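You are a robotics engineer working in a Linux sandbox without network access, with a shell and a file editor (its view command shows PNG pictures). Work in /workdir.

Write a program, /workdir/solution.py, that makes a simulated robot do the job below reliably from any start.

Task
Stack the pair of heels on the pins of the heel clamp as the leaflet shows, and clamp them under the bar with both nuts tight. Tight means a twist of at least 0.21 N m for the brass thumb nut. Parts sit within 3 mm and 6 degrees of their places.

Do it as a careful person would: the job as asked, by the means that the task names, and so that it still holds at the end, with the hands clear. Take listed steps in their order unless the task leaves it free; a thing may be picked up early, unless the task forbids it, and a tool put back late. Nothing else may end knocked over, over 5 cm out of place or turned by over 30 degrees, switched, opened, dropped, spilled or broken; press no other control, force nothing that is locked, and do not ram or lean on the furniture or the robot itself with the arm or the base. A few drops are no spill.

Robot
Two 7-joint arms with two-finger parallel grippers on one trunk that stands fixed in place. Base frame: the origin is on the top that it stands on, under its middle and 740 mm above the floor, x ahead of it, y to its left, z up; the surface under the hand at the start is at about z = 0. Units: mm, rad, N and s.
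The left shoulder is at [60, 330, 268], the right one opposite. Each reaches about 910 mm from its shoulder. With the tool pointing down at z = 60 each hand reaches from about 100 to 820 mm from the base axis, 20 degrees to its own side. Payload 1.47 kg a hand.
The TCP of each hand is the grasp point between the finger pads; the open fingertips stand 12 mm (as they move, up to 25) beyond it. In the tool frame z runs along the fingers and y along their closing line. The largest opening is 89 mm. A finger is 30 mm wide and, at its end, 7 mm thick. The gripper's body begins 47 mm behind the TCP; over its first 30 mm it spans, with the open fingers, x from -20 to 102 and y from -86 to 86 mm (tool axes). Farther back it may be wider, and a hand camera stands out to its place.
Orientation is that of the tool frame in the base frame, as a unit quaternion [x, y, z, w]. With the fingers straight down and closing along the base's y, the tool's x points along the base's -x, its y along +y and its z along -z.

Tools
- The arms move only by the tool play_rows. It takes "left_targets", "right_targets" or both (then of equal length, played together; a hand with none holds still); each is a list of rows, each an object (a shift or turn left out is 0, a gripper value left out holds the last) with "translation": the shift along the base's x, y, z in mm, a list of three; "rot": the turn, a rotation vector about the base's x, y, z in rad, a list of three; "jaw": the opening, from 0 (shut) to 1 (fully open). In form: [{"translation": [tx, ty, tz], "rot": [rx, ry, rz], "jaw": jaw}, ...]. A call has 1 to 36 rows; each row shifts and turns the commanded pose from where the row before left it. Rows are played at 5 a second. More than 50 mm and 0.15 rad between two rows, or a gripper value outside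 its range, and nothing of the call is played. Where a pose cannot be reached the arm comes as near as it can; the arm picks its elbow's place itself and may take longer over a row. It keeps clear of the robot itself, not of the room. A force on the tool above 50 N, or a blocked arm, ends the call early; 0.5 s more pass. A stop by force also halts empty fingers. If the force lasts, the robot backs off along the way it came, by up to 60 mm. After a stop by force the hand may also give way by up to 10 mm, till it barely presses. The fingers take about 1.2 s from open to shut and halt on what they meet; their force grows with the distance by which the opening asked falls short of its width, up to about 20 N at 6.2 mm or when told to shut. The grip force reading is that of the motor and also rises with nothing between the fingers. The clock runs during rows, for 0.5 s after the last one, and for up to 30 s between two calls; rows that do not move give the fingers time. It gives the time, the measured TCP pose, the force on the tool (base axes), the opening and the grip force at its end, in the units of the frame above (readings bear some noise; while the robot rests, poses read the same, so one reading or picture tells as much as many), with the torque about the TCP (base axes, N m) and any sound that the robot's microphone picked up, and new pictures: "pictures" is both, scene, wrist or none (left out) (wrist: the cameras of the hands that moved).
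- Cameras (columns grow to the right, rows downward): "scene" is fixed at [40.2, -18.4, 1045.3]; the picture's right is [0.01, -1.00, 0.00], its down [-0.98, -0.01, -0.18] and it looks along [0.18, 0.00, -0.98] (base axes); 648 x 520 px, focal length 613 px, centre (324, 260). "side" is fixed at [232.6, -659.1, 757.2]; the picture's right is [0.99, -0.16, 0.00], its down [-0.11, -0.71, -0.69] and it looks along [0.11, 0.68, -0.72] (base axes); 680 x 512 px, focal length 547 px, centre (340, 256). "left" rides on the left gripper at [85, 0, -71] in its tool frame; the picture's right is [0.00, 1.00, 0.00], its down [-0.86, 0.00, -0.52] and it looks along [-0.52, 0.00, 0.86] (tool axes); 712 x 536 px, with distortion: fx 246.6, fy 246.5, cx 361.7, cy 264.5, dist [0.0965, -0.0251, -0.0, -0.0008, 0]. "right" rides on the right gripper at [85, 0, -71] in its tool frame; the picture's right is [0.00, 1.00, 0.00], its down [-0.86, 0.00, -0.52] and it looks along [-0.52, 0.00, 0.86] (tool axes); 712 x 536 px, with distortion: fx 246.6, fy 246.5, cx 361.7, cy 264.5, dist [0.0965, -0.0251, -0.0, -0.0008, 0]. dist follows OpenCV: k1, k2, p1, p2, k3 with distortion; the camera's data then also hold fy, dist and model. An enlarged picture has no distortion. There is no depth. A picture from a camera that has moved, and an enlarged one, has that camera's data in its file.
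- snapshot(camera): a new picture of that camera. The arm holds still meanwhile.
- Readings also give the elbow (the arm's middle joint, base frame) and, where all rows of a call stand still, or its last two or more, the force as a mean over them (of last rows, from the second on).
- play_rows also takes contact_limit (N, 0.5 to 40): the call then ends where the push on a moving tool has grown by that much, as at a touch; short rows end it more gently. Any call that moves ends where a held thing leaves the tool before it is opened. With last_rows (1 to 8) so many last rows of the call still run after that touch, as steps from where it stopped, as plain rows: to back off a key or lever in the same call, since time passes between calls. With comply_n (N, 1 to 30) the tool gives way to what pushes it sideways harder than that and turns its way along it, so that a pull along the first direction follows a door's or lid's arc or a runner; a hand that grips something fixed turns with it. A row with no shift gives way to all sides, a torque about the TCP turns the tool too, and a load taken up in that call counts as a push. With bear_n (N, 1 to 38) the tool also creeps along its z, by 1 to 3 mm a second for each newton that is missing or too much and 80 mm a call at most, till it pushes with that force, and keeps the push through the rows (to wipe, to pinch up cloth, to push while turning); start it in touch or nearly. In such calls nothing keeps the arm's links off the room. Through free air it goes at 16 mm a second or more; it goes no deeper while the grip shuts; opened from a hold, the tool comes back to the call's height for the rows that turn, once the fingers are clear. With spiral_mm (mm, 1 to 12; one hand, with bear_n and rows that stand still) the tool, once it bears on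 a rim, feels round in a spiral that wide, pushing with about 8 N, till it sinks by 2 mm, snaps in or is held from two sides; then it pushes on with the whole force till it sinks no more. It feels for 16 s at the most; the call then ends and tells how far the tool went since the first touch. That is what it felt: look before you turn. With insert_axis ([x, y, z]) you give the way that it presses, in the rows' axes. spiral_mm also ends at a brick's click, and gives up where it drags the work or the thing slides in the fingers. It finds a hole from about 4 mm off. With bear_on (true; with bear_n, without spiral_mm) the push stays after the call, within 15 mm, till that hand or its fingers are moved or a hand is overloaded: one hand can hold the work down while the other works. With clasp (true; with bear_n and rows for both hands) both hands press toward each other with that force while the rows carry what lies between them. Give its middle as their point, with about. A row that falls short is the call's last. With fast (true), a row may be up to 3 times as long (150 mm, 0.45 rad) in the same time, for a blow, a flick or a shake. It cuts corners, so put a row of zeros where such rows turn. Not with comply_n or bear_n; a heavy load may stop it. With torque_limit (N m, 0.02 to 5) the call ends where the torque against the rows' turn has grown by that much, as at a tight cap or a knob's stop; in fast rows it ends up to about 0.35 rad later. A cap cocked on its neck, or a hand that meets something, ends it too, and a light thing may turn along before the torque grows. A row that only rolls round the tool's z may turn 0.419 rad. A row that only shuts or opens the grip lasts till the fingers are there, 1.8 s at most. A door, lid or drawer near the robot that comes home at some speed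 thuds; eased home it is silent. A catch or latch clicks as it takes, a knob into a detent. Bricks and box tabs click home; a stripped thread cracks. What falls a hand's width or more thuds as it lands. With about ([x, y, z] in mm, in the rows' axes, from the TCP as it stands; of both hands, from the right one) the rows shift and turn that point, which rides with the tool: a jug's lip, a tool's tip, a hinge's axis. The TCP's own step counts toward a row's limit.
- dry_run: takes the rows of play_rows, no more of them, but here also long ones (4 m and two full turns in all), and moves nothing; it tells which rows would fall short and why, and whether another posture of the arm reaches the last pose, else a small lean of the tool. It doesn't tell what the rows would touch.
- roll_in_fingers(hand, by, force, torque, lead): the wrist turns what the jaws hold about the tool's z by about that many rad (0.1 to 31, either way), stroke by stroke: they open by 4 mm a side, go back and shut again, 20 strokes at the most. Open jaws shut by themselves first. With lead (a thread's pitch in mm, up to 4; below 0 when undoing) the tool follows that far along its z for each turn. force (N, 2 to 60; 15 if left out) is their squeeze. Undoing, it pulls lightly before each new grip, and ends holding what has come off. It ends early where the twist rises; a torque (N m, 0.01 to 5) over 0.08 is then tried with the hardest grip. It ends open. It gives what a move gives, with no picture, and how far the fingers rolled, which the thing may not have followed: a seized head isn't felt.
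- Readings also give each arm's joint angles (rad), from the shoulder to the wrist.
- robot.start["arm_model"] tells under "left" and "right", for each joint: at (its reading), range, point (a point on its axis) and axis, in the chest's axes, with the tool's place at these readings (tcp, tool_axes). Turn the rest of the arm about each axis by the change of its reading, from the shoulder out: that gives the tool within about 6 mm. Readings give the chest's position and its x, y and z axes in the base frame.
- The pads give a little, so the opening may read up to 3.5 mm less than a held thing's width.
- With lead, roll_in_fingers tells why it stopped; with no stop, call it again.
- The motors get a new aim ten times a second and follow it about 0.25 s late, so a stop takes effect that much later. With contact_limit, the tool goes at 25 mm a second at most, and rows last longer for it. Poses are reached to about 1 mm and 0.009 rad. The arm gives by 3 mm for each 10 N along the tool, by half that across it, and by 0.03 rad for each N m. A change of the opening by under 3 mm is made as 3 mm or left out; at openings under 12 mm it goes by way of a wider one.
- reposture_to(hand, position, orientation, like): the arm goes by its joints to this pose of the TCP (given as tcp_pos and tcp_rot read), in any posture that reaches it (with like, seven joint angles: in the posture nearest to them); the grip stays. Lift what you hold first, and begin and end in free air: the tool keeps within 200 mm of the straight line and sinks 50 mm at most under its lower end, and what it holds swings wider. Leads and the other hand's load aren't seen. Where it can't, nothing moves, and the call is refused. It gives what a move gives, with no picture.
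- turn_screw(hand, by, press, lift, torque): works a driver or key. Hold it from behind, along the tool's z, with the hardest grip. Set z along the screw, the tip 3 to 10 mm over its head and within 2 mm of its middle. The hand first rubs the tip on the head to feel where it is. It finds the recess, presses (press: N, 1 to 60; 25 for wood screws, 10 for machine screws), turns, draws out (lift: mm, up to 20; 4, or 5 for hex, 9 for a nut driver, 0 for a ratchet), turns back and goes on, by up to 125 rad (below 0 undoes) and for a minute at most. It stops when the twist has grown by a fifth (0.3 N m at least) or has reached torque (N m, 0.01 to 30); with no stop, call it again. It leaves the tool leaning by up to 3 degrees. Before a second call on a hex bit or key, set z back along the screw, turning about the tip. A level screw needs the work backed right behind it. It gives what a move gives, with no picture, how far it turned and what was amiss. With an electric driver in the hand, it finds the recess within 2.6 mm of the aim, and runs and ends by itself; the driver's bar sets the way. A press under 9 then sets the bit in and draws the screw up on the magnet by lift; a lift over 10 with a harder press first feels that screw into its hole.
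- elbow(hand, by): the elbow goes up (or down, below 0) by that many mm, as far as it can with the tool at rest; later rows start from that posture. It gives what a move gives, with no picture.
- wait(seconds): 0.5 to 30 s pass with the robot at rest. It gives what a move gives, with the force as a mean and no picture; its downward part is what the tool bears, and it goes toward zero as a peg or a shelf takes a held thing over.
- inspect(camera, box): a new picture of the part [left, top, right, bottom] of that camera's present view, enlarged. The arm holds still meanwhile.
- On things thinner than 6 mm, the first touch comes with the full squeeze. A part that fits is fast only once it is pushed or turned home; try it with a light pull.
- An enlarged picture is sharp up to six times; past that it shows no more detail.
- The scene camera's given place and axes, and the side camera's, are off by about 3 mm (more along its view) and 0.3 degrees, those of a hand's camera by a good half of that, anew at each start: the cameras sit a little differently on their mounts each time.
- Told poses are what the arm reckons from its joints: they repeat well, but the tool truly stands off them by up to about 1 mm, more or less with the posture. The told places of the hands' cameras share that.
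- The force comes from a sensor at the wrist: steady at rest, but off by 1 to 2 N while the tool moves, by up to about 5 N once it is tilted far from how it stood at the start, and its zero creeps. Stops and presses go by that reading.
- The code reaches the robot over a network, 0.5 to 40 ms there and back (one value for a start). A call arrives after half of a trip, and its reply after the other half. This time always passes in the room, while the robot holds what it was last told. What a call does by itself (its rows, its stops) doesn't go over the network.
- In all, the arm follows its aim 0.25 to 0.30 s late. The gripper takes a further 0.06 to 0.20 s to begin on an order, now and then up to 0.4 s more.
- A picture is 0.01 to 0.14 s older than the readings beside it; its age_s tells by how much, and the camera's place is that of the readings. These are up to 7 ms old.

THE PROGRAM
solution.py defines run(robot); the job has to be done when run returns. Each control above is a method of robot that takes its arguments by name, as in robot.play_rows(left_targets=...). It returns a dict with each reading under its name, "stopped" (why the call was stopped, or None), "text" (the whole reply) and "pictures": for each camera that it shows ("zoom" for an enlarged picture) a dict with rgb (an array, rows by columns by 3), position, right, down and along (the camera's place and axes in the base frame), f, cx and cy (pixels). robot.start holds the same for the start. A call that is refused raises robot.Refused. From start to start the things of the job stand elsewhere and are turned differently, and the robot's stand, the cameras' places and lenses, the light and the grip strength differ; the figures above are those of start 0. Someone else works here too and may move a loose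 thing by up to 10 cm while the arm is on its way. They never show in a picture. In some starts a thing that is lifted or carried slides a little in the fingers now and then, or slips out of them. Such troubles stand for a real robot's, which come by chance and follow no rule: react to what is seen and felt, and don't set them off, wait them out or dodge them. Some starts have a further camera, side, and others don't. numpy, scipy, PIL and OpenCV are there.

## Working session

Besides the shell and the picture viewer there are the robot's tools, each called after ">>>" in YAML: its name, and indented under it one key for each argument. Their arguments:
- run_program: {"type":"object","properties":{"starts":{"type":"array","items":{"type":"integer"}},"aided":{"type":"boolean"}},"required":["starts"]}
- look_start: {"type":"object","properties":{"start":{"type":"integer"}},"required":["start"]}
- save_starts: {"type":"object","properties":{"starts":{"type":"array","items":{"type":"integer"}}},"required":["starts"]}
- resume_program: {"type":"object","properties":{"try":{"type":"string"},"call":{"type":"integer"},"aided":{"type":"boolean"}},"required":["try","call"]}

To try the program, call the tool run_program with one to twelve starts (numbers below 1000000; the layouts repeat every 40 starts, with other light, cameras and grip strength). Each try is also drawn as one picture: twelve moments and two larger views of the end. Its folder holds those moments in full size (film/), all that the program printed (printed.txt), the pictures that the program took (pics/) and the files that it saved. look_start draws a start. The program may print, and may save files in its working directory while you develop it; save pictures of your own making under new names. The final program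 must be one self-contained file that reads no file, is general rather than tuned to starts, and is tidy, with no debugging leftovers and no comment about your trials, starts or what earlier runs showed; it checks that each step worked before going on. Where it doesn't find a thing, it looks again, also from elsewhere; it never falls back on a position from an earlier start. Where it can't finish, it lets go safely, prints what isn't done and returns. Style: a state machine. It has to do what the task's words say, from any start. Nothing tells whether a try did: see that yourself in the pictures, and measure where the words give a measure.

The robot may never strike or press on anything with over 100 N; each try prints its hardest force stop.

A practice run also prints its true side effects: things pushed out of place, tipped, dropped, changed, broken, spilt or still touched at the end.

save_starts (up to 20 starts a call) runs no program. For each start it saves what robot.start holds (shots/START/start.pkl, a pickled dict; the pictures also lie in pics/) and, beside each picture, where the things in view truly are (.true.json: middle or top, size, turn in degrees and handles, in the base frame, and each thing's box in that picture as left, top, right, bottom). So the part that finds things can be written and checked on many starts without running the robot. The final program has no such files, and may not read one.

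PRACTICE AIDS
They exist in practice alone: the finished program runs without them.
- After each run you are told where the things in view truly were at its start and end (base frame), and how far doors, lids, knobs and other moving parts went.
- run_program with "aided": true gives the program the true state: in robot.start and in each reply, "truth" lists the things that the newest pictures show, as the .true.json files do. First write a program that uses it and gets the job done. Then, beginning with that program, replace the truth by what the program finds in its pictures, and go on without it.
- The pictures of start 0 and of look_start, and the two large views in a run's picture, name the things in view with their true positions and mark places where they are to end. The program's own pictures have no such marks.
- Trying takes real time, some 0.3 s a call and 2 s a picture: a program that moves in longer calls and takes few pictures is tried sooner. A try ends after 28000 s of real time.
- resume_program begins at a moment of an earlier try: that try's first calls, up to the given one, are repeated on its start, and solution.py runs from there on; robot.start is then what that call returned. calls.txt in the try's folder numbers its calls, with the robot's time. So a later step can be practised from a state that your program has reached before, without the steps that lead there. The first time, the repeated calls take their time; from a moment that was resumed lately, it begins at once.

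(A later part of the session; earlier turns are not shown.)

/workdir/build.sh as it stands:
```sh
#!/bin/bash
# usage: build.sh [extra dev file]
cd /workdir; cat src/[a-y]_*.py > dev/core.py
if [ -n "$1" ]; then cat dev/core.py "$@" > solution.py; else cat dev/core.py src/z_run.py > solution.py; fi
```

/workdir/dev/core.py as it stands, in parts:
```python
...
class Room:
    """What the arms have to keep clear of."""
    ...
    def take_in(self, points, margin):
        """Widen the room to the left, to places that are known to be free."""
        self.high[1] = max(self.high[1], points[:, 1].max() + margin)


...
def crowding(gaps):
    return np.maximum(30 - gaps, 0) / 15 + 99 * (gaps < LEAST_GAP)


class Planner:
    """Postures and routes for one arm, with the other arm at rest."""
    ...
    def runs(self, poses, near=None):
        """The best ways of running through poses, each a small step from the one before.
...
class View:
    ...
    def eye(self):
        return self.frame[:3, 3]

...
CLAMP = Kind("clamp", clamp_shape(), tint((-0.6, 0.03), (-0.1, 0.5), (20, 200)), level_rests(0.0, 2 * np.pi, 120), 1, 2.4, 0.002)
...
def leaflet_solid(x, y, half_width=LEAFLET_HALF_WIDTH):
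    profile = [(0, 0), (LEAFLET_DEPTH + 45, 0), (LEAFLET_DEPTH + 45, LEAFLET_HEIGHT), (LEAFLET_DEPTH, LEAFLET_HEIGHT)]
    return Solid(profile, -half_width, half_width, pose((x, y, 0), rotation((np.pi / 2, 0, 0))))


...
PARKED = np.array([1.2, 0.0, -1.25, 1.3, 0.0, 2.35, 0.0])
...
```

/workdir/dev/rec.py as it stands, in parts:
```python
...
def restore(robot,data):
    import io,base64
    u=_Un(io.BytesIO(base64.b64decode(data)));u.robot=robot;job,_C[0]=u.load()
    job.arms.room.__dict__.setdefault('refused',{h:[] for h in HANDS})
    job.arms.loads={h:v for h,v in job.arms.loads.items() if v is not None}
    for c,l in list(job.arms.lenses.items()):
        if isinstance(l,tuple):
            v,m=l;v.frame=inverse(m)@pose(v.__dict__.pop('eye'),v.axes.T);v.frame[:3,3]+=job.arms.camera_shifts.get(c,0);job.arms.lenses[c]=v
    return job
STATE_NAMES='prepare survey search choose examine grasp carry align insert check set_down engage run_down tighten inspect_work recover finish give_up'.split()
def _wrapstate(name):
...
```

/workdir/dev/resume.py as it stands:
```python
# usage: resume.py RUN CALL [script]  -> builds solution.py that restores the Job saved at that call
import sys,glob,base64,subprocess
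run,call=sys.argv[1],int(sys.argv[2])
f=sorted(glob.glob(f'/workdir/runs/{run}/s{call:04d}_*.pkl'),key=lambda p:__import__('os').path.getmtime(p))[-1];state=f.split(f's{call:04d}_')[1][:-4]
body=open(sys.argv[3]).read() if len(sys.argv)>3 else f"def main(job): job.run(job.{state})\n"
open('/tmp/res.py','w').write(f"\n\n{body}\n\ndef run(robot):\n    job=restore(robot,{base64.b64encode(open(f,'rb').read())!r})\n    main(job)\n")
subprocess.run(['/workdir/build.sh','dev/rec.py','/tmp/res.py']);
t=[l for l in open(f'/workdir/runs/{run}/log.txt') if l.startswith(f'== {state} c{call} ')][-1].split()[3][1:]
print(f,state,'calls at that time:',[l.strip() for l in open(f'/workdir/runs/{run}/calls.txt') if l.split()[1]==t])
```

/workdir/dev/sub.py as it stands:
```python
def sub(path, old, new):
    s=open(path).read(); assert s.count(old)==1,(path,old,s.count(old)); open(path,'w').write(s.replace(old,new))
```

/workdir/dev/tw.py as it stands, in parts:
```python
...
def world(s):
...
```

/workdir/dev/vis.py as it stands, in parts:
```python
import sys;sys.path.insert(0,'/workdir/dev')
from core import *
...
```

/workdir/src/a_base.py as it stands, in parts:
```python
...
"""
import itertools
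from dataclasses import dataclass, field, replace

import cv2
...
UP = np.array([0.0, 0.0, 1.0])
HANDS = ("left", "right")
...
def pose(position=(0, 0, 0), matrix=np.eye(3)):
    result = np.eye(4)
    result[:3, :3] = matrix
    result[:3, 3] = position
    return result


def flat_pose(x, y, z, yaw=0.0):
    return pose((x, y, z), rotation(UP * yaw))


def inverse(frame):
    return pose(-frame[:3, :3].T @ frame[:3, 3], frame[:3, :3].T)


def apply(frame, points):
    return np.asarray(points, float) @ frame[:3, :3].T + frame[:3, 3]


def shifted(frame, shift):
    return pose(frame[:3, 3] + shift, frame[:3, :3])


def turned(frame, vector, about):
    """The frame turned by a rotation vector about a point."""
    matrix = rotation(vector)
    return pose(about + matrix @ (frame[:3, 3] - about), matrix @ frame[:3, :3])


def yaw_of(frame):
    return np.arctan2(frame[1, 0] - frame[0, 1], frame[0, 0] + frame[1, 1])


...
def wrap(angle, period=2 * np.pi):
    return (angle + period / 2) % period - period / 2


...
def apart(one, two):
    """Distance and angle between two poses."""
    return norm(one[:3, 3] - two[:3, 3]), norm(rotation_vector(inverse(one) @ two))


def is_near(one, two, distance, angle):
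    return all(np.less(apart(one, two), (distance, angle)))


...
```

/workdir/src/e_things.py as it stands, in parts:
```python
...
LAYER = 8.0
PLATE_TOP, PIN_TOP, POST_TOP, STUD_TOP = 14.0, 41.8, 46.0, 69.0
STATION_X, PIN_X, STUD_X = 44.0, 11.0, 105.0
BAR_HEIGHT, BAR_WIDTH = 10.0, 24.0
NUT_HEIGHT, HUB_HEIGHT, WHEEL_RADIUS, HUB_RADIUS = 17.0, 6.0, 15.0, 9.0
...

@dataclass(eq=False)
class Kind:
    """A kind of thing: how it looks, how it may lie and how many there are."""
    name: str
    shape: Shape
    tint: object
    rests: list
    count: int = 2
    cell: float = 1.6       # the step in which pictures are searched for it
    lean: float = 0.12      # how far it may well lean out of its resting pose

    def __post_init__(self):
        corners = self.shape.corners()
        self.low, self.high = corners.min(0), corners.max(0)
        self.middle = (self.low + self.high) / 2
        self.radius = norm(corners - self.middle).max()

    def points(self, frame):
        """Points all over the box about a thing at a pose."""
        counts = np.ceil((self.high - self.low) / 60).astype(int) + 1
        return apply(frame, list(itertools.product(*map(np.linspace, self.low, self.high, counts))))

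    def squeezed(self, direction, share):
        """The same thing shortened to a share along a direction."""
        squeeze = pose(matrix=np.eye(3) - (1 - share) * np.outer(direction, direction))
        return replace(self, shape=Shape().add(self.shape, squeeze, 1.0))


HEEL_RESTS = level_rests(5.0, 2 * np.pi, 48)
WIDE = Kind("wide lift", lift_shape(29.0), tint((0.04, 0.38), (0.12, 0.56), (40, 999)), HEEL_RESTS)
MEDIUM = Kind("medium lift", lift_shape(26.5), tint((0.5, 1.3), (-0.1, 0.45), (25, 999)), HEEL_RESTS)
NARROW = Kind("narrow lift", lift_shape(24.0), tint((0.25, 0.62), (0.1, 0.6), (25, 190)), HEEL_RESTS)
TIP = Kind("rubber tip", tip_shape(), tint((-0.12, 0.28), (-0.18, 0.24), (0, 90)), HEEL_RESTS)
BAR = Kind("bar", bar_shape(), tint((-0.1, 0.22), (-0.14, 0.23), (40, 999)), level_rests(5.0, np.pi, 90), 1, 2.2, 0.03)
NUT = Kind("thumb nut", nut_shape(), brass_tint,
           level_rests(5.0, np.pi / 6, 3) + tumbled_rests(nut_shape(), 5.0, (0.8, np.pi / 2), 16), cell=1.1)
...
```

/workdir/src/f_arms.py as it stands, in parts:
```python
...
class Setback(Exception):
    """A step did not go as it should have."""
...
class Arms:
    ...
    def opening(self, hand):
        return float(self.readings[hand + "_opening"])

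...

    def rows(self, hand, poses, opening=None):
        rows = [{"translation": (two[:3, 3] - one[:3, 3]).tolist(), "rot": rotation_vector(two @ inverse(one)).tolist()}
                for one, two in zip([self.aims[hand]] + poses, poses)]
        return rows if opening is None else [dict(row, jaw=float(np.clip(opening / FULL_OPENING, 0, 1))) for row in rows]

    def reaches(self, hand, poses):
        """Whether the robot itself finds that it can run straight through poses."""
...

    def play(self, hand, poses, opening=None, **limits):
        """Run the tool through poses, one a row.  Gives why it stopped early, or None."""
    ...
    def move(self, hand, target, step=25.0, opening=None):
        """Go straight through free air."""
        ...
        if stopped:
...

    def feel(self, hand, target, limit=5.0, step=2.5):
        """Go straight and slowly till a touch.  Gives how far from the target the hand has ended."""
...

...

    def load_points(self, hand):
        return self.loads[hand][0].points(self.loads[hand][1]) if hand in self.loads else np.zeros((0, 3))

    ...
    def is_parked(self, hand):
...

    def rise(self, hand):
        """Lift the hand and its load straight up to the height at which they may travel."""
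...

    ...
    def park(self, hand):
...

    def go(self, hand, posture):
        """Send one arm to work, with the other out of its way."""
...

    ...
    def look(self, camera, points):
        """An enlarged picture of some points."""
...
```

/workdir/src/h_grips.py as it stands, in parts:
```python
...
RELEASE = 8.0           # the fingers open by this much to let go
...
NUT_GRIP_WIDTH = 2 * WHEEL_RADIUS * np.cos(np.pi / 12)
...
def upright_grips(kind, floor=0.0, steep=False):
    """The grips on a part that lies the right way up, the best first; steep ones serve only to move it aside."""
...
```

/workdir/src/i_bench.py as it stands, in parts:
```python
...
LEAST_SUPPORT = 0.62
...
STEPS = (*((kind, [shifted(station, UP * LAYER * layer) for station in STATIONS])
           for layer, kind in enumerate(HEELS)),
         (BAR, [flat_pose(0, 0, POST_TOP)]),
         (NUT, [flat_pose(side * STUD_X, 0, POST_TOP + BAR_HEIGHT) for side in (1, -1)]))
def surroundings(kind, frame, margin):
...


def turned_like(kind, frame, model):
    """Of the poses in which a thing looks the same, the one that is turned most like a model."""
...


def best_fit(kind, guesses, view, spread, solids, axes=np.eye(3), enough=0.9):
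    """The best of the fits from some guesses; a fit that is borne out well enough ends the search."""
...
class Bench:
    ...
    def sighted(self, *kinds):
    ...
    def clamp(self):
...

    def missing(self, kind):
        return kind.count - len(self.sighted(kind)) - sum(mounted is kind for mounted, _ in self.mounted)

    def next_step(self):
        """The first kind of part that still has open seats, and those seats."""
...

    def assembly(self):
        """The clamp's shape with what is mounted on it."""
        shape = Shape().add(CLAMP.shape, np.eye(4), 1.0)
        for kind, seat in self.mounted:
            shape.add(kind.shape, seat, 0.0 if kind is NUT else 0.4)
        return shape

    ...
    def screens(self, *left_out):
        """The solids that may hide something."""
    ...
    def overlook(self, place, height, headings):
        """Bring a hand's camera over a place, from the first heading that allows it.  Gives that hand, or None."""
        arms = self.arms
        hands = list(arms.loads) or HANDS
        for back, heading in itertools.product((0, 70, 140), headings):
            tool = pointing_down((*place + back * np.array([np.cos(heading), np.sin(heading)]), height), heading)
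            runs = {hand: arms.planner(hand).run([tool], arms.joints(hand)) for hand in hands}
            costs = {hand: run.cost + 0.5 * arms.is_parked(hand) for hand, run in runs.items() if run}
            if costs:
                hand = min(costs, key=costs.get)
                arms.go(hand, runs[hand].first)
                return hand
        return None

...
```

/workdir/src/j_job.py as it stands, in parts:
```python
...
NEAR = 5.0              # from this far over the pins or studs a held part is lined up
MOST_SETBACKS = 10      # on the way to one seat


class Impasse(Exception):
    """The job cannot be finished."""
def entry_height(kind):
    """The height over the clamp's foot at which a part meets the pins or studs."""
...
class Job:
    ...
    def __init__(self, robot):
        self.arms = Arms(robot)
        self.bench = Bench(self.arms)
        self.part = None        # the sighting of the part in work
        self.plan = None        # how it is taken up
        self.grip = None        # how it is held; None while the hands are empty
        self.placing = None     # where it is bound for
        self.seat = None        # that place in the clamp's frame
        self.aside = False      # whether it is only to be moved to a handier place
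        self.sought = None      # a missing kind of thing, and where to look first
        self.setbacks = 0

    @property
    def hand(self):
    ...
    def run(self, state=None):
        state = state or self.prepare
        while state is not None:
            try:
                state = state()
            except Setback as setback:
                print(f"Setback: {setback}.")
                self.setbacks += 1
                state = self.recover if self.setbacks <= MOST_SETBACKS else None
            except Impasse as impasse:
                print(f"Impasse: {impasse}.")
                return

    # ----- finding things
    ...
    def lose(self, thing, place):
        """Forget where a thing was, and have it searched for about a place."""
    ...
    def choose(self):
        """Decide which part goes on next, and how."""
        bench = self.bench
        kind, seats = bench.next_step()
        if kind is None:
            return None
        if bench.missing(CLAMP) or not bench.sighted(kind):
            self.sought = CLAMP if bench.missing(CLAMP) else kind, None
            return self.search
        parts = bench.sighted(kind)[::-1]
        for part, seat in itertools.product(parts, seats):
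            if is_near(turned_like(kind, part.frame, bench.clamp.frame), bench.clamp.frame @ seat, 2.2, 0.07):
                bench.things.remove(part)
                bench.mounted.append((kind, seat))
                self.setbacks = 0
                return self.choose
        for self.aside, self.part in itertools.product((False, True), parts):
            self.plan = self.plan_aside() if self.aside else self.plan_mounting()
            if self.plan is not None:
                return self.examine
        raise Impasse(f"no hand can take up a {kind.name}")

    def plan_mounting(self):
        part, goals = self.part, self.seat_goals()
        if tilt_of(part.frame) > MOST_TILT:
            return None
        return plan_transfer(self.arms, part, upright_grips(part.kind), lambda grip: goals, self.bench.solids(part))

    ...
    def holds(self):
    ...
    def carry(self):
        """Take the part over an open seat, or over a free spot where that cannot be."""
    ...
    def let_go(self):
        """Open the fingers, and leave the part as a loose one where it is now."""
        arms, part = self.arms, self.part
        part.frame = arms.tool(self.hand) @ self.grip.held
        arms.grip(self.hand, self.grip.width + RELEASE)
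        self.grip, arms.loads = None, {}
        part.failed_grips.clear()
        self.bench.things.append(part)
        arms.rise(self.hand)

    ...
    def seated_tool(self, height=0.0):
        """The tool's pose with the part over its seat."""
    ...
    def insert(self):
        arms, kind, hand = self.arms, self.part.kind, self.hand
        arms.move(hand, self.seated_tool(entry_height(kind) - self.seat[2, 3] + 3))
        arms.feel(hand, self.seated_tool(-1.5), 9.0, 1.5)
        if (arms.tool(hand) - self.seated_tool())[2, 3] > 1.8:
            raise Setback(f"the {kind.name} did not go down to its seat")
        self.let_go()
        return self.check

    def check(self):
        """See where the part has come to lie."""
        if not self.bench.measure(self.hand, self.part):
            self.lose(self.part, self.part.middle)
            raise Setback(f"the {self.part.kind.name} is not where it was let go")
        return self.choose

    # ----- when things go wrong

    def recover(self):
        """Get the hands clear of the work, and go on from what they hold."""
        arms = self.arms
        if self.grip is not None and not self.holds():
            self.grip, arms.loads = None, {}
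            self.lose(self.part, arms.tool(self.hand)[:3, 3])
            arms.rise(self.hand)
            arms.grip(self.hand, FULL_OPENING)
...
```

```bash
cd /workdir; cp -r src /tmp/src_bak1; cat > /tmp/ed.py <<'EOF'
import sys; sys.path.insert(0,'/workdir/dev')
from sub import sub
J='/workdir/src/j_job.py'; H='/workdir/src/h_grips.py'; B='/workdir/src/i_bench.py'; E='/workdir/src/e_things.py'; F='/workdir/src/f_arms.py'
sub(E,"""PLATE_TOP, PIN_TOP, POST_TOP, STUD_TOP = 14.0, 41.8, 46.0, 69.0
""","""PLATE_TOP, PIN_TOP, POST_TOP, STUD_TOP = 14.0, 41.8, 46.0, 69.0
THREAD_TOP, PITCH = 64.0, 1.25      # a nut slides over the stud's plain end down to the thread
""")
s=open(H).read()
s=s[:s.index('@dataclass\nclass Stroke')]+'''@dataclass
class Stroke:
    """How a hand turns a nut: clockwise from a yaw through an angle, beginning in a posture above it."""
    hand: str
    grip: Grip
    yaw: float
    angle: float
    posture: np.ndarray
    cost: float

    def tool(self, nut, height=0.0):
        """The tool's pose at the stroke's beginning, with the nut at a pose."""
        return self.grip.tool(flat_pose(*nut[:3, 3] + UP * height, self.yaw))


def plan_stroke(arms, hand, seat):
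    """The best stroke of a hand for a nut on its way down to a seat, or None."""
    planner, best = arms.planner(hand), None
    angles = np.arange(19) * np.pi / 12
    lengths = np.arange(3, len(angles), 3)      # whole eighths of a turn
    for grip in upright_grips(NUT, floor=1.5):
        if abs(wrap(np.arctan2(*grip.held[0, 1::-1]) - angles[1])) > 0.1:
            continue
        if best is not None and best.cost < grip.cost + 1.5:
            break
        for yaw in np.arange(12) * np.pi / 6:
            tools = [grip.tool(flat_pose(*seat[:3, 3], yaw - angle)) for angle in angles]
            costs, ways, gaps = planner.runs([shifted(tools[0], UP * 60), shifted(tools[0], UP * 30)] + tools)
            totals = grip.cost + costs[:, None] + crowding(gaps[:, 2 + lengths] - 2) + 4 / angles[lengths]
            if totals.size and totals.min() < (99 if best is None else best.cost):
                way, length = np.unravel_index(totals.argmin(), totals.shape)
                best = Stroke(hand, grip, yaw, angles[lengths[length]], ways[way, 0], totals.min())
    return best
'''
open(H,'w').write(s)

sub(B,'''    def assembly(self):''','''    def seat_of(self, part):
        """The open seat that a part sits on (a nut: anywhere on the thread above it), or None."""
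        for seat in self.next_step()[1]:
            offset = inverse(self.clamp.frame @ seat) @ turned_like(part.kind, part.frame, self.clamp.frame)
            if part.kind is NUT:
                offset = flat_pose(0, 0, -np.clip(offset[2, 3], 0, THREAD_TOP - seat[2, 3])) @ offset
                offset = offset @ flat_pose(0, 0, 0, -yaw_of(offset))
            if is_near(offset, np.eye(4), 2.2, 0.07):
                return seat
        return None

    def mount(self, part, seat):
        self.things.remove(part)
        self.mounted.append((part.kind, seat))

    def assembly(self):''')

sub(F,'''    def load_points(self, hand):''','''    def release(self, hand, opening):
        """Open from a hold; the arm then settles where nothing strains it."""
        self.grip(hand, opening)
        self.aims[hand] = self.tool(hand)

    def load_points(self, hand):''')
sub(F,'''    def rows(self, hand, poses, opening=None):''','''    def twist(self, hand):
        """The torque about the upright axis; above 0 where something resists a clockwise turn."""
        return float(self.readings[hand + "_torque"][2])

    def rows(self, hand, poses, opening=None):''')

sub(J,'''MOST_SETBACKS = 10      # on the way to one seat
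''','''MOST_SETBACKS = 10      # on the way to one seat
SNUG, TIGHT, AMPLY_TIGHT = 0.12, 0.21, 0.33     # twists on a nut, in N m
''')
sub(J,'''        self.setbacks = 0

    @property''','''        self.turned = 0.0       # how far the nut in work has been turned
        self.idle_twist = 0.0   # what the wrist reads with the fingers open about that nut
        self.setbacks = 0

    @property''')
sub(J,'''                state = self.recover if self.setbacks <= MOST_SETBACKS else None
            except Impasse as impasse:
                print(f"Impasse: {impasse}.")
                return
''','''                state = self.recover if self.setbacks <= MOST_SETBACKS else self.give_up
            except Impasse as impasse:
                print(f"Impasse: {impasse}.")
                state = self.give_up
''')
sub(J,'''        if kind is None:
            return None
''','''        if kind is None:
            return self.finish
''')
sub(J,'''        for part, seat in itertools.product(parts, seats):
            if is_near(turned_like(kind, part.frame, bench.clamp.frame), bench.clamp.frame @ seat, 2.2, 0.07):
                bench.things.remove(part)
                bench.mounted.append((kind, seat))
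                self.setbacks = 0
                return self.choose
''','''        for self.part in parts:
            self.seat = bench.seat_of(self.part)
            if self.seat is not None:
                return self.engage if kind is NUT else self.note_mounted
''')
sub(J,'''        kind, seats = bench.next_step()
        if kind is None:''','''        kind = bench.next_step()[0]
        if kind is None:''')
sub(J,'''    def plan_mounting(self):''','''    def note_mounted(self):
        self.bench.mount(self.part, self.seat)
        self.setbacks, self.turned = 0, 0.0
        return self.choose

    def plan_mounting(self):''')
sub(J,'''        arms.grip(self.hand, self.grip.width + RELEASE)
        self.grip, arms.loads''','''        arms.release(self.hand, self.grip.width + RELEASE)
        self.grip, arms.loads''')
sub(J,'''        arms.move(hand, self.seated_tool(entry_height(kind) - self.seat[2, 3] + 3))
        arms.feel(hand, self.seated_tool(-1.5), 9.0, 1.5)
        if (arms.tool(hand) - self.seated_tool())[2, 3] > 1.8:
            raise Setback(f"the {kind.name} did not go down to its seat")
        self.let_go()
        return self.check
''','''        rest, push, step = (THREAD_TOP - self.seat[2, 3], 4.0, 1.0) if kind is NUT else (0.0, 9.0, 1.5)
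        start = self.seated_tool(entry_height(kind) - self.seat[2, 3] + 3)
        arms.move(hand, start)
        arms.feel(hand, self.seated_tool(rest - 1.5), push, step)
        if (arms.tool(hand) - self.seated_tool(rest))[2, 3] > 1.8 and arms.feel(hand, start, 12.0) < 2:
            raise Setback(f"the {kind.name} did not go down to its seat")
        self.let_go()
        return self.check
''')
sub(J,'''    # ----- when things go wrong
''','''    # ----- screwing down a nut

    def see_nut(self):
        """Find the nut on its stud.  Gives its height over its seat."""
        bench, nut = self.bench, self.part
        view = self.arms.look(self.hand, surroundings(NUT, nut.frame, 15))
        guesses = [flat_pose(*nut.frame[:3, 3], yaw) for yaw in np.arange(3) * np.pi / 18]
        found = best_fit(NUT, guesses, view, (2, 2, 2, 0.03, 0.03, 0.2), bench.screens(nut, bench.clamp))
        if found.support < LEAST_SUPPORT:
            self.lose(nut, nut.middle)
            raise Setback("the nut is not to be seen on its stud")
        nut.frame = found.frame
        offset = (found.frame - bench.clamp.frame @ self.seat)[:3, 3]
        return offset[2]

    def engage(self):
        """Bring open fingers about a nut that sits on its stud."""
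        arms, nut = self.arms, self.part
        strokes = [plan_stroke(arms, hand, self.bench.clamp.frame @ self.seat) for hand in HANDS]
        if not any(strokes):
            raise Impasse("no hand can turn the nut")
        self.plan = stroke = min(filter(None, strokes), key=lambda one: one.cost + 0.5 * arms.is_parked(one.hand))
        arms.go(stroke.hand, stroke.posture)
        arms.grip(stroke.hand, NUT_GRIP_WIDTH + RELEASE)
        self.see_nut()
        if not arms.reaches(stroke.hand, [stroke.tool(nut.frame), *self.helix(stroke.tool(nut.frame), stroke.angle, 0.3)]):
            arms.room.refused[stroke.hand].append(stroke.posture)
            raise Setback(f"the {stroke.hand} hand does not reach all round the nut")
        arms.move(stroke.hand, stroke.tool(nut.frame, NUT_HEIGHT + 3))
        self.see_nut()
        if arms.feel(stroke.hand, stroke.tool(nut.frame)) > 2.5:
            raise Setback("something is in the fingers' way at the nut")
        return self.run_down

    def helix(self, start, angle, step):
        """The poses by which a tool turns clockwise with the nut."""
        axis = (start @ self.plan.grip.held)[:3, 3]
        return [shifted(turned(start, -UP * turn, axis), -UP * PITCH * turn / (2 * np.pi))
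                for turn in np.linspace(0, angle, int(abs(angle) / step) + 2)[1:]]

    def stroke_done(self):
        """How far the hand has turned since the stroke's beginning."""
        return wrap(self.plan.yaw - yaw_of(self.arms.aims[self.hand] @ self.plan.grip.held) - 2.5) + 2.5

    def run_down(self):
        """Make one stroke, which ends early where the nut meets the bar."""
        arms, hand, stroke, nut = self.arms, self.hand, self.plan, self.part
        height = self.see_nut()
        if self.turned > 2 * np.pi * (THREAD_TOP - self.seat[2, 3] + 5) / PITCH:
            raise Impasse("the nut turns without coming tight")
        arms.move(hand, stroke.tool(nut.frame))
        self.idle_twist = arms.twist(hand)
        arms.grip(hand, 0.0)
        if abs(arms.opening(hand) - NUT_GRIP_WIDTH) > 4:
            raise Setback("the fingers missed the nut")
        height -= PITCH * stroke.angle / (2 * np.pi)
        stopped = arms.play(hand, self.helix(arms.aims[hand], stroke.angle, 0.14 if height > 1 else 0.05), torque_limit=SNUG)
        if stopped and height > 1.5:
            raise Setback(f"the nut does not turn freely ({stopped})")
        return self.tighten if stopped else self.turn_back

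    def turn_back(self):
        arms, hand, angle = self.arms, self.hand, self.stroke_done()
        self.turned += angle
        self.part.frame = shifted(self.part.frame, -UP * PITCH * angle / (2 * np.pi))
        arms.release(hand, NUT_GRIP_WIDTH + RELEASE)
        if arms.play(hand, self.helix(arms.aims[hand], -angle, 0.14)):
            raise Setback("the hand could not turn back about the nut")
        return self.run_down

    def tighten(self):
        """Turn on in small steps till the twist is ample, or till the nut forces the fingers apart."""
        arms, hand = self.arms, self.hand
        twists, width = [0.0, 0.0], arms.opening(hand)
        while self.stroke_done() < self.plan.angle:
            if arms.play(hand, self.helix(arms.aims[hand], 0.035, 0.02)):
                raise Setback("the hand was stopped while tightening")
            twists.append(arms.twist(hand) - self.idle_twist)
            twist, slipping = np.convolve(twists, np.ones(3) / 3, "valid").max(), arms.opening(hand) > width + 1
            if twist > (TIGHT + 0.04 if slipping else AMPLY_TIGHT):
                print(f"A nut is tight, with a twist of {twist:.2f} N m.")
                arms.release(hand, NUT_GRIP_WIDTH + RELEASE)
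                arms.rise(hand)
                return self.note_mounted
            if slipping:
                raise Setback(f"the fingers slipped round the nut at {twist:.2f} N m")
        return self.turn_back

    # ----- when things go wrong, and the end
''')
sub(J,'''        arms = self.arms
        if self.grip is not None and not self.holds():''','''        arms = self.arms
        if isinstance(self.plan, Stroke):
            arms.release(self.hand, NUT_GRIP_WIDTH + RELEASE)
        if self.grip is not None and not self.holds():''')
s=open(J).read()
s+='''
    def give_up(self):
        """Put down what is held: on a free spot or, failing that, on what lies under the hand."""
        arms = self.arms
        with suppress(Setback, Impasse):
            self.recover()
            if self.grip is not None:
                self.aside = True
                self.carry()
        if self.grip is not None:
            with suppress(Setback):
                lowest = apply(arms.tool(self.hand), arms.load_points(self.hand))[:, 2].min()
                arms.feel(self.hand, shifted(arms.aims[self.hand], -UP * lowest), 4.0)
            with suppress(Setback):
                self.let_go()
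        return self.finish

    def finish(self):
        """Take both hands away from the work, and tell what is left undone."""
        for hand in sorted(HANDS, key=self.arms.is_parked):
            with suppress(Setback):
                self.arms.park(hand)
        undone = [f"{len(seats) - self.bench.count_mounted(kind)} x {kind.name}"
                  for kind, seats in STEPS if self.bench.count_mounted(kind) < len(seats)]
        print(f"Not done: {', '.join(undone)}." if undone else "The heels are stacked and clamped.")
'''
open(J,'w').write(s)
sub(B,'''    def missing(self, kind):
        return kind.count - len(self.sighted(kind)) - sum(mounted is kind for mounted, _ in self.mounted)
''','''    def count_mounted(self, kind):
        return sum(mounted is kind for mounted, _ in self.mounted)

    def missing(self, kind):
        return kind.count - len(self.sighted(kind)) - self.count_mounted(kind)
''')
sub('/workdir/src/a_base.py','''import itertools
''','''import itertools
from contextlib import suppress
''')
sub('/workdir/dev/rec.py',"engage run_down tighten","engage run_down turn_back tighten")
sub('/workdir/dev/rec.py',"    job.arms.loads={h:v for","    job.__dict__.setdefault('turned',0.0)\n    job.arms.loads={h:v for")
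EOF
python3 /tmp/ed.py; ./build.sh; cat dev/t9.py; cat dev/truth.py dev/vis.py
```

```text
from tw import *
class FA:
    def is_parked(s,h):return True
seats={WIDE:0,MEDIUM:1,NARROW:2,TIP:3}
from collections import Counter
cases=[(s,WIDE,0) for s in (1,2,10,14,16,17,36)]+[(s,WIDE,1) for s in (0,4,18,21,22)]+[(0,NARROW,1),(11,TIP,0),(19,TIP,0),(7,BAR,0)]
for s,k,i in cases:
    W,X=world(s);A=FA();A.room=Room();t=[t for n,F,t in X if 'leaf' in n][0];A.room.solids=[leaflet_solid(t['centre'][0]-96.5,t['centre'][1])]
    A.room.take_in(np.array([F[:3,3] for k_,F,t in W]),200)
    C=[F for k_,F,t in W if k_ is CLAMP][0]
    B=[x for n,F,t in X if 'board' in n for x in BOARDS[0 if 'lift' in n else 1].shape.placed_solids(F@flat_pose(0,0,0,np.pi/2))]
    _,F,t=[w for w in W if w[0] is k][i]
    if t['tilt']:F=shifted(F,UP*(8-F[2,3]))
    sol=B+[x for j,H,u in W if u is not t for x in j.shape.placed_solids(H)]
    print(s,k.name,show(F),'clamp',show(C))
    for side in (1,-1):
      seat=C@(flat_pose(side*44,0,10+8*seats[k]) if k in seats else flat_pose(0,0,42,np.pi*(side<0)))
      for h in HANDS:
        c=Counter()
        for g in upright_grips(k):
            tool=g.tool(F);pl=Planner(h,A.room,PARKED)
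            a=hand_is_clear(tool,(g.width,g.width+7),sol)
            b=pl.run([tool@pose(-HOVER*UP),tool,carrying_pose(A.room,k,g,tool)]) is not None
            end=g.tool(seat);cc=hand_is_clear(end,(g.width,g.width+7),sol);pl.load=load_points(k,g.held)
            d=pl.run([carrying_pose(A.room,k,g,end),end]) is not None
            c[''.join(x if y else '-' for x,y in zip('cPcL',(a,b,cc,d)))]+=1
        print('   ',side,h,dict(c))
import json,glob,numpy as np
def truth(s):
    out=[]
    for c in ['scene','side','left','right']:
        try: T=json.load(open(f'/workdir/shots/{s}/pics/000_{c}.true.json'))['things']
        except FileNotFoundError: continue
        for t in T:
            if 'size' in t and not any(o['name']==t['name'] and o['centre']==t['centre'] for o in out): out.append(t)
    return out
if __name__=='__main__':
    sizes={}
    for s in range(40):
        T=truth(s)
        L=f'{s} n={len(T)} '
        for t in T:
            sizes.setdefault(t['name'],set()).add(tuple(t['size']))
            if t['name'] in('heel clamp','heel leaflet','clamp bar'): L+=f"{t['name'].split()[-1][:4]}{[int(x) for x in t['centre'][:2]]}@{int(t['yaw'])} "
        for t in T:
            if t['tilt']: L+=f"| {t['name'].split()[0]} {t['name'].split()[-1]} t{t['tilt']} z{t['foot_top_z']} "
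        print(L)
    print(sizes)
import sys;sys.path.insert(0,'/workdir/dev')
from core import *
import pickle,time,glob
from truth import truth
from mont import mont
np.set_printoptions(precision=2,suppress=True,linewidth=170)
def draw(view,shape,frame,im=None,col=(0,255,0),solids=(),scale=1):
    if im is None: im=cv2.resize(np.clip(view.levels[0],0,255).astype(np.uint8)[:,:,::-1].copy(),None,fx=scale,fy=scale,interpolation=cv2.INTER_CUBIC)
    p,t,w=shape.seen_edges(frame,view.eye); ok=view.shows(p,solids)
    for a,b,k in zip(view.project(p-t*.3),view.project(p+t*.3),ok):
        if a[0]>-1000 and b[0]>-1000: cv2.line(im,tuple(np.rint((a*scale-.5)*16).astype(int).tolist()),tuple(np.rint((b*scale-.5)*16).astype(int).tolist()),col if k else (0,0,255),1,cv2.LINE_AA,4)
    return im
def show(f): return np.r_[f[:3,3],np.degrees(yaw_of(f)),np.degrees(tilt_of(f))]
def load(p): return pickle.load(open(p,'rb'))
def getview(path):
    d=load(path);pic=d['pic'];pic['rgb']=cv2.imdecode(pic['rgb'],1)
    v=View(pic,d['frame'] if 'frame' in d else shifted(camera_pose(pic),d['shift']),[Solid(*s) for s in d['solids']],d['capsules']);v.tool=d['tool'];v.camera=d['camera'];v.opening=d['opening'];v.rgb=pic['rgb'];return v
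```

```bash
cd /workdir/dev; cat tw.py; cat > t13.py <<'EOF'
from tw import *
import sys
class FA:
    def planner(s,h): return Planner(h,s.room,PARKED)
for s in range(int(sys.argv[1]),40,2):
    W,X=world(s);A=FA();A.room=Room();t=[t for n,F,t in X if 'leaf' in n][0];A.room.solids=[leaflet_solid(t['centre'][0]-96.5,t['centre'][1])]
    A.room.take_in(np.array([F[:3,3] for k_,F,t in W]),200)
    C=[F for k_,F,t in W if k_ is CLAMP][0];C[2,3]=0
    L=f'{s} '
    t0=time.time()
    for seat in STEPS[-1][1]:
        L+=f'{(C@seat)[:2,3].round()} '
        for h in HANDS:
            k=plan_stroke(A,h,C@seat)
            L+=f'{h[0]}:'+(f'{np.degrees(k.angle):.0f}/g{k.grip.cost:.1f}/c{k.cost:.1f} ' if k else '- ')
    print(L,f'{time.time()-t0:.0f}s',flush=True)
EOF
(python3 t13.py 0 > /tmp/o0.txt &  python3 t13.py 1 > /tmp/o1.txt; wait); cat /tmp/o0.txt /tmp/o1.txt | sort -n
```

```text
from vis import *
NAMES={'wide heel lift':WIDE,'medium heel lift':MEDIUM,'narrow heel lift':NARROW,'rubber heel tip':TIP,'clamp bar':BAR,'brass thumb nut':NUT,'heel clamp':CLAMP}
def world(s):
    out=[];extra=[]
    for t in truth(s):
        F=flat_pose(*t['centre'][:2],t['foot_top_z'][0],np.radians(t['yaw']))
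        if t['name'] in NAMES:
            k=NAMES[t['name']];out.append((k,F@pose((*-k.middle[:2],0)),t))
        else: extra.append((t['name'],F,t))
    return out,extra
0 [224. 109.] l:225/g0.0/c1.1 r:270/g0.0/c0.8 [174. -95.] l:270/g0.0/c0.9 r:270/g0.0/c0.9  8s
1 [  97. -121.] l:270/g0.0/c1.6 r:135/g0.0/c3.0 [ 297. -185.] l:270/g0.0/c0.8 r:270/g0.0/c0.9  9s
2 [ 389. -372.] l:90/g3.5/c6.1 r:270/g0.0/c0.8 [ 183. -332.] l:90/g1.2/c4.5 r:90/g3.5/c6.7  9s
3 [ 284. -178.] l:270/g0.0/c0.8 r:270/g0.0/c0.9 [ 270. -388.] l:90/g2.2/c4.9 r:225/g0.0/c1.5  8s
4 [ 179. -183.] l:270/g0.0/c0.9 r:225/g0.0/c2.8 [ 215. -389.] l:45/g1.2/c6.6 r:90/g0.0/c3.5  11s
5 [ 350. -228.] l:270/g0.0/c1.7 r:270/g0.0/c0.8 [ 178. -348.] l:45/g1.2/c7.5 r:90/g3.5/c7.3  10s
6 [314. 118.] l:270/g0.0/c0.8 r:270/g0.0/c0.8 [106.  96.] l:135/g0.0/c3.1 r:90/g0.0/c2.5  10s
7 [300.  92.] l:270/g0.0/c0.8 r:270/g0.0/c0.8 [202. -94.] l:270/g0.0/c0.8 r:270/g0.0/c0.9  8s
8 [  96. -195.] l:135/g2.2/c4.9 r:90/g0.0/c4.9 [ 304. -163.] l:270/g0.0/c0.8 r:270/g0.0/c0.8  10s
9 [ 399. -315.] l:90/g2.2/c5.5 r:270/g0.0/c1.3 [ 189. -307.] l:135/g1.2/c4.1 r:135/g3.5/c6.4  11s
10 [ 188. -142.] l:270/g0.0/c0.8 r:225/g0.0/c1.3 [ 352. -274.] l:180/g1.2/c2.9 r:270/g0.0/c0.8  8s
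11 [ 350. -184.] l:270/g0.0/c0.8 r:270/g0.0/c0.8 [ 142. -162.] l:270/g0.0/c1.1 r:270/g0.0/c2.8  10s
12 [ 215. -217.] l:270/g0.0/c0.8 r:180/g0.0/c2.9 [ 349. -377.] l:90/g2.2/c5.5 r:270/g0.0/c0.9  11s
13 [ 261. -202.] l:270/g0.0/c0.8 r:225/g0.0/c1.2 [ 183. -396.] l:- r:90/g2.2/c5.0  10s
14 [ 100. -206.] l:135/g3.5/c6.3 r:90/g3.5/c6.6 [ 308. -184.] l:270/g0.0/c0.8 r:270/g0.0/c0.9  12s
15 [ 160. -253.] l:90/g1.2/c4.4 r:135/g3.5/c6.6 [ 352. -167.] l:270/g0.0/c0.8 r:270/g0.0/c0.8  10s
16 [ 116. -211.] l:135/g3.5/c6.2 r:90/g0.0/c5.5 [ 326. -219.] l:270/g0.0/c0.8 r:270/g0.0/c0.9  12s
17 [278. -78.] l:270/g0.0/c0.8 r:270/g0.0/c0.8 [166. 100.] l:225/g0.0/c1.5 r:270/g0.0/c0.8  7s
18 [260.  93.] l:270/g0.0/c0.8 r:270/g0.0/c0.8 [128. -71.] l:135/g0.0/c3.1 r:135/g0.0/c3.2  11s
19 [ 391. -214.] l:270/g0.0/c1.0 r:270/g0.0/c0.9 [ 181. -204.] l:180/g0.0/c1.4 r:90/g0.0/c3.3  10s
20 [187. 134.] l:270/g0.0/c1.1 r:270/g0.0/c0.8 [365.  22.] l:270/g0.0/c0.9 r:270/g0.0/c0.8  7s
21 [272.  75.] l:270/g0.0/c0.8 r:270/g0.0/c0.8 [118. -69.] l:90/g0.0/c3.8 r:90/g0.0/c3.9  12s
22 [261.  89.] l:270/g0.0/c0.8 r:270/g0.0/c0.8 [141. -83.] l:270/g0.0/c1.9 r:270/g0.0/c2.0  8s
23 [110.  94.] l:135/g0.0/c3.7 r:90/g0.0/c2.5 [318.  68.] l:270/g0.0/c0.8 r:270/g0.0/c0.8  10s
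24 [192.  71.] l:270/g0.0/c0.9 r:270/g0.0/c0.8 [400.  45.] l:270/g0.0/c1.5 r:270/g0.0/c1.5  8s
25 [ 332. -272.] l:225/g1.2/c2.2 r:270/g0.0/c0.9 [ 172. -138.] l:270/g0.0/c0.8 r:225/g0.0/c1.4  7s
26 [348.  47.] l:270/g0.0/c0.8 r:270/g0.0/c0.8 [144.  -1.] l:90/g0.0/c3.4 r:90/g0.0/c3.4  10s
27 [ 269. -388.] l:90/g2.2/c4.9 r:225/g0.0/c1.5 [ 205. -188.] l:270/g0.0/c0.8 r:180/g0.0/c2.1  7s
28 [ 393. -182.] l:270/g0.0/c1.1 r:270/g0.0/c1.1 [ 187. -226.] l:180/g0.0/c1.5 r:90/g0.0/c3.6  8s
29 [ 192. -224.] l:180/g0.0/c1.3 r:90/g0.0/c3.3 [ 394. -278.] l:135/g2.2/c4.0 r:270/g0.0/c1.2  10s
30 [ 216. -104.] l:270/g0.0/c0.8 r:270/g0.0/c0.9 [216. 106.] l:225/g0.0/c1.1 r:270/g0.0/c0.8  8s
31 [378. -64.] l:270/g0.0/c0.8 r:270/g0.0/c0.8 [170. -96.] l:270/g0.0/c0.8 r:270/g0.0/c1.0  8s
32 [ 180. -210.] l:180/g0.0/c1.6 r:90/g0.0/c3.3 [ 390. -220.] l:270/g0.0/c1.3 r:270/g0.0/c0.9  10s
33 [206. -89.] l:270/g0.0/c0.9 r:270/g0.0/c0.9 [ 216. -299.] l:135/g0.0/c1.8 r:90/g0.0/c3.9  11s
34 [ 171. -289.] l:90/g1.2/c5.0 r:90/g3.5/c7.5 [ 373. -343.] l:90/g2.2/c4.8 r:270/g0.0/c0.8  10s
35 [ 200. -396.] l:45/g2.2/c8.4 r:90/g0.0/c4.2 [ 372. -276.] l:135/g1.2/c3.7 r:270/g0.0/c0.8  11s
36 [ 125. -144.] l:270/g0.0/c0.8 r:270/g0.0/c2.2 [ 319. -222.] l:270/g0.0/c0.8 r:270/g0.0/c0.9  7s
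37 [331. 100.] l:270/g0.0/c0.8 r:270/g0.0/c0.8 [121.  82.] l:135/g0.0/c3.2 r:90/g0.0/c2.9  14s
38 [ 265. -407.] l:45/g2.2/c7.3 r:225/g0.0/c1.5 [ 257. -197.] l:270/g0.0/c0.8 r:225/g0.0/c1.3  8s
39 [ 181. -425.] l:- r:135/g0.0/c3.7 [ 345. -293.] l:180/g1.2/c2.9 r:270/g0.0/c0.9  9s
```

```bash
cd /workdir; python3 dev/resume.py 012_start24 344
```

```text
/workdir/runs/012_start24/s0344_choose.pkl choose calls at that time: ['384 452.7 s play_rows', '385 452.7 s inspect']
```

>>> resume_program:
  try: "012_start24"
  call: 385

```text
start 24: the program ran to its end; ended at 904 s after 203 calls; force stops 0; side effects: none; picture: runs/021_start24/film.png
truly, at the start (base frame, mm): heel clamp middle [296.0, 58.0, 32.0], turned 173.0 degrees; wide heel lift middle [171.0, 188.0, 12.0], turned 35.0 degrees; wide heel lift middle [376.0, 328.0, 12.0], turned 52.0 degrees; medium heel lift middle [364.0, 220.0, 12.0], turned -92.0 degrees; medium heel lift middle [261.0, 295.0, 12.0], turned 97.0 degrees; narrow heel lift middle [292.0, 200.0, 12.0], turned -98.0 degrees; narrow heel lift middle [170.0, 303.0, 12.0], turned -9.0 degrees; rubber heel tip middle [147.0, -99.0, 4.0], turned -143.0 degrees; rubber heel tip middle [262.0, -207.0, 12.0], turned -162.0 degrees; clamp bar middle [382.0, -300.0, 13.0], turned 15.0 degrees; brass thumb nut middle [188.0, -255.0, 17.0], turned -111.0 degrees; brass thumb nut middle [401.0, -191.0, 17.0], turned -90.0 degrees; heel leaflet middle [543.0, 10.0, 133.0], turned -90.0 degrees; clamp parts board middle [293.0, -228.0, 4.0], turned -90.0 degrees; lift board middle [274.0, 261.0, 4.0], turned -87.0 degrees
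truly, at the end (base frame, mm): heel clamp middle [295.0, 58.0, 32.0], turned 173.0 degrees; wide heel lift middle [339.0, 49.0, 18.0], turned 174.0 degrees; wide heel lift middle [252.0, 60.0, 18.0], turned 173.0 degrees; medium heel lift middle [339.0, 50.0, 26.0], turned 173.0 degrees; medium heel lift middle [252.0, 62.0, 26.0], turned 173.0 degrees; narrow heel lift middle [339.0, 52.0, 34.0], turned 173.0 degrees; narrow heel lift middle [252.0, 63.0, 34.0], turned 173.0 degrees; rubber heel tip middle [339.0, 53.0, 42.0], turned 173.0 degrees; rubber heel tip middle [252.0, 64.0, 42.0], turned 173.0 degrees; clamp bar middle [295.0, 59.0, 51.0], turned 173.0 degrees; brass thumb nut middle [191.0, 71.0, 65.0], turned 147.0 degrees; brass thumb nut middle [400.0, 45.0, 65.0], turned 150.0 degrees
A nut is tight, with a twist of 0.39 N m.
A nut is tight, with a twist of 0.33 N m.
The heels are stacked and clamped.
```

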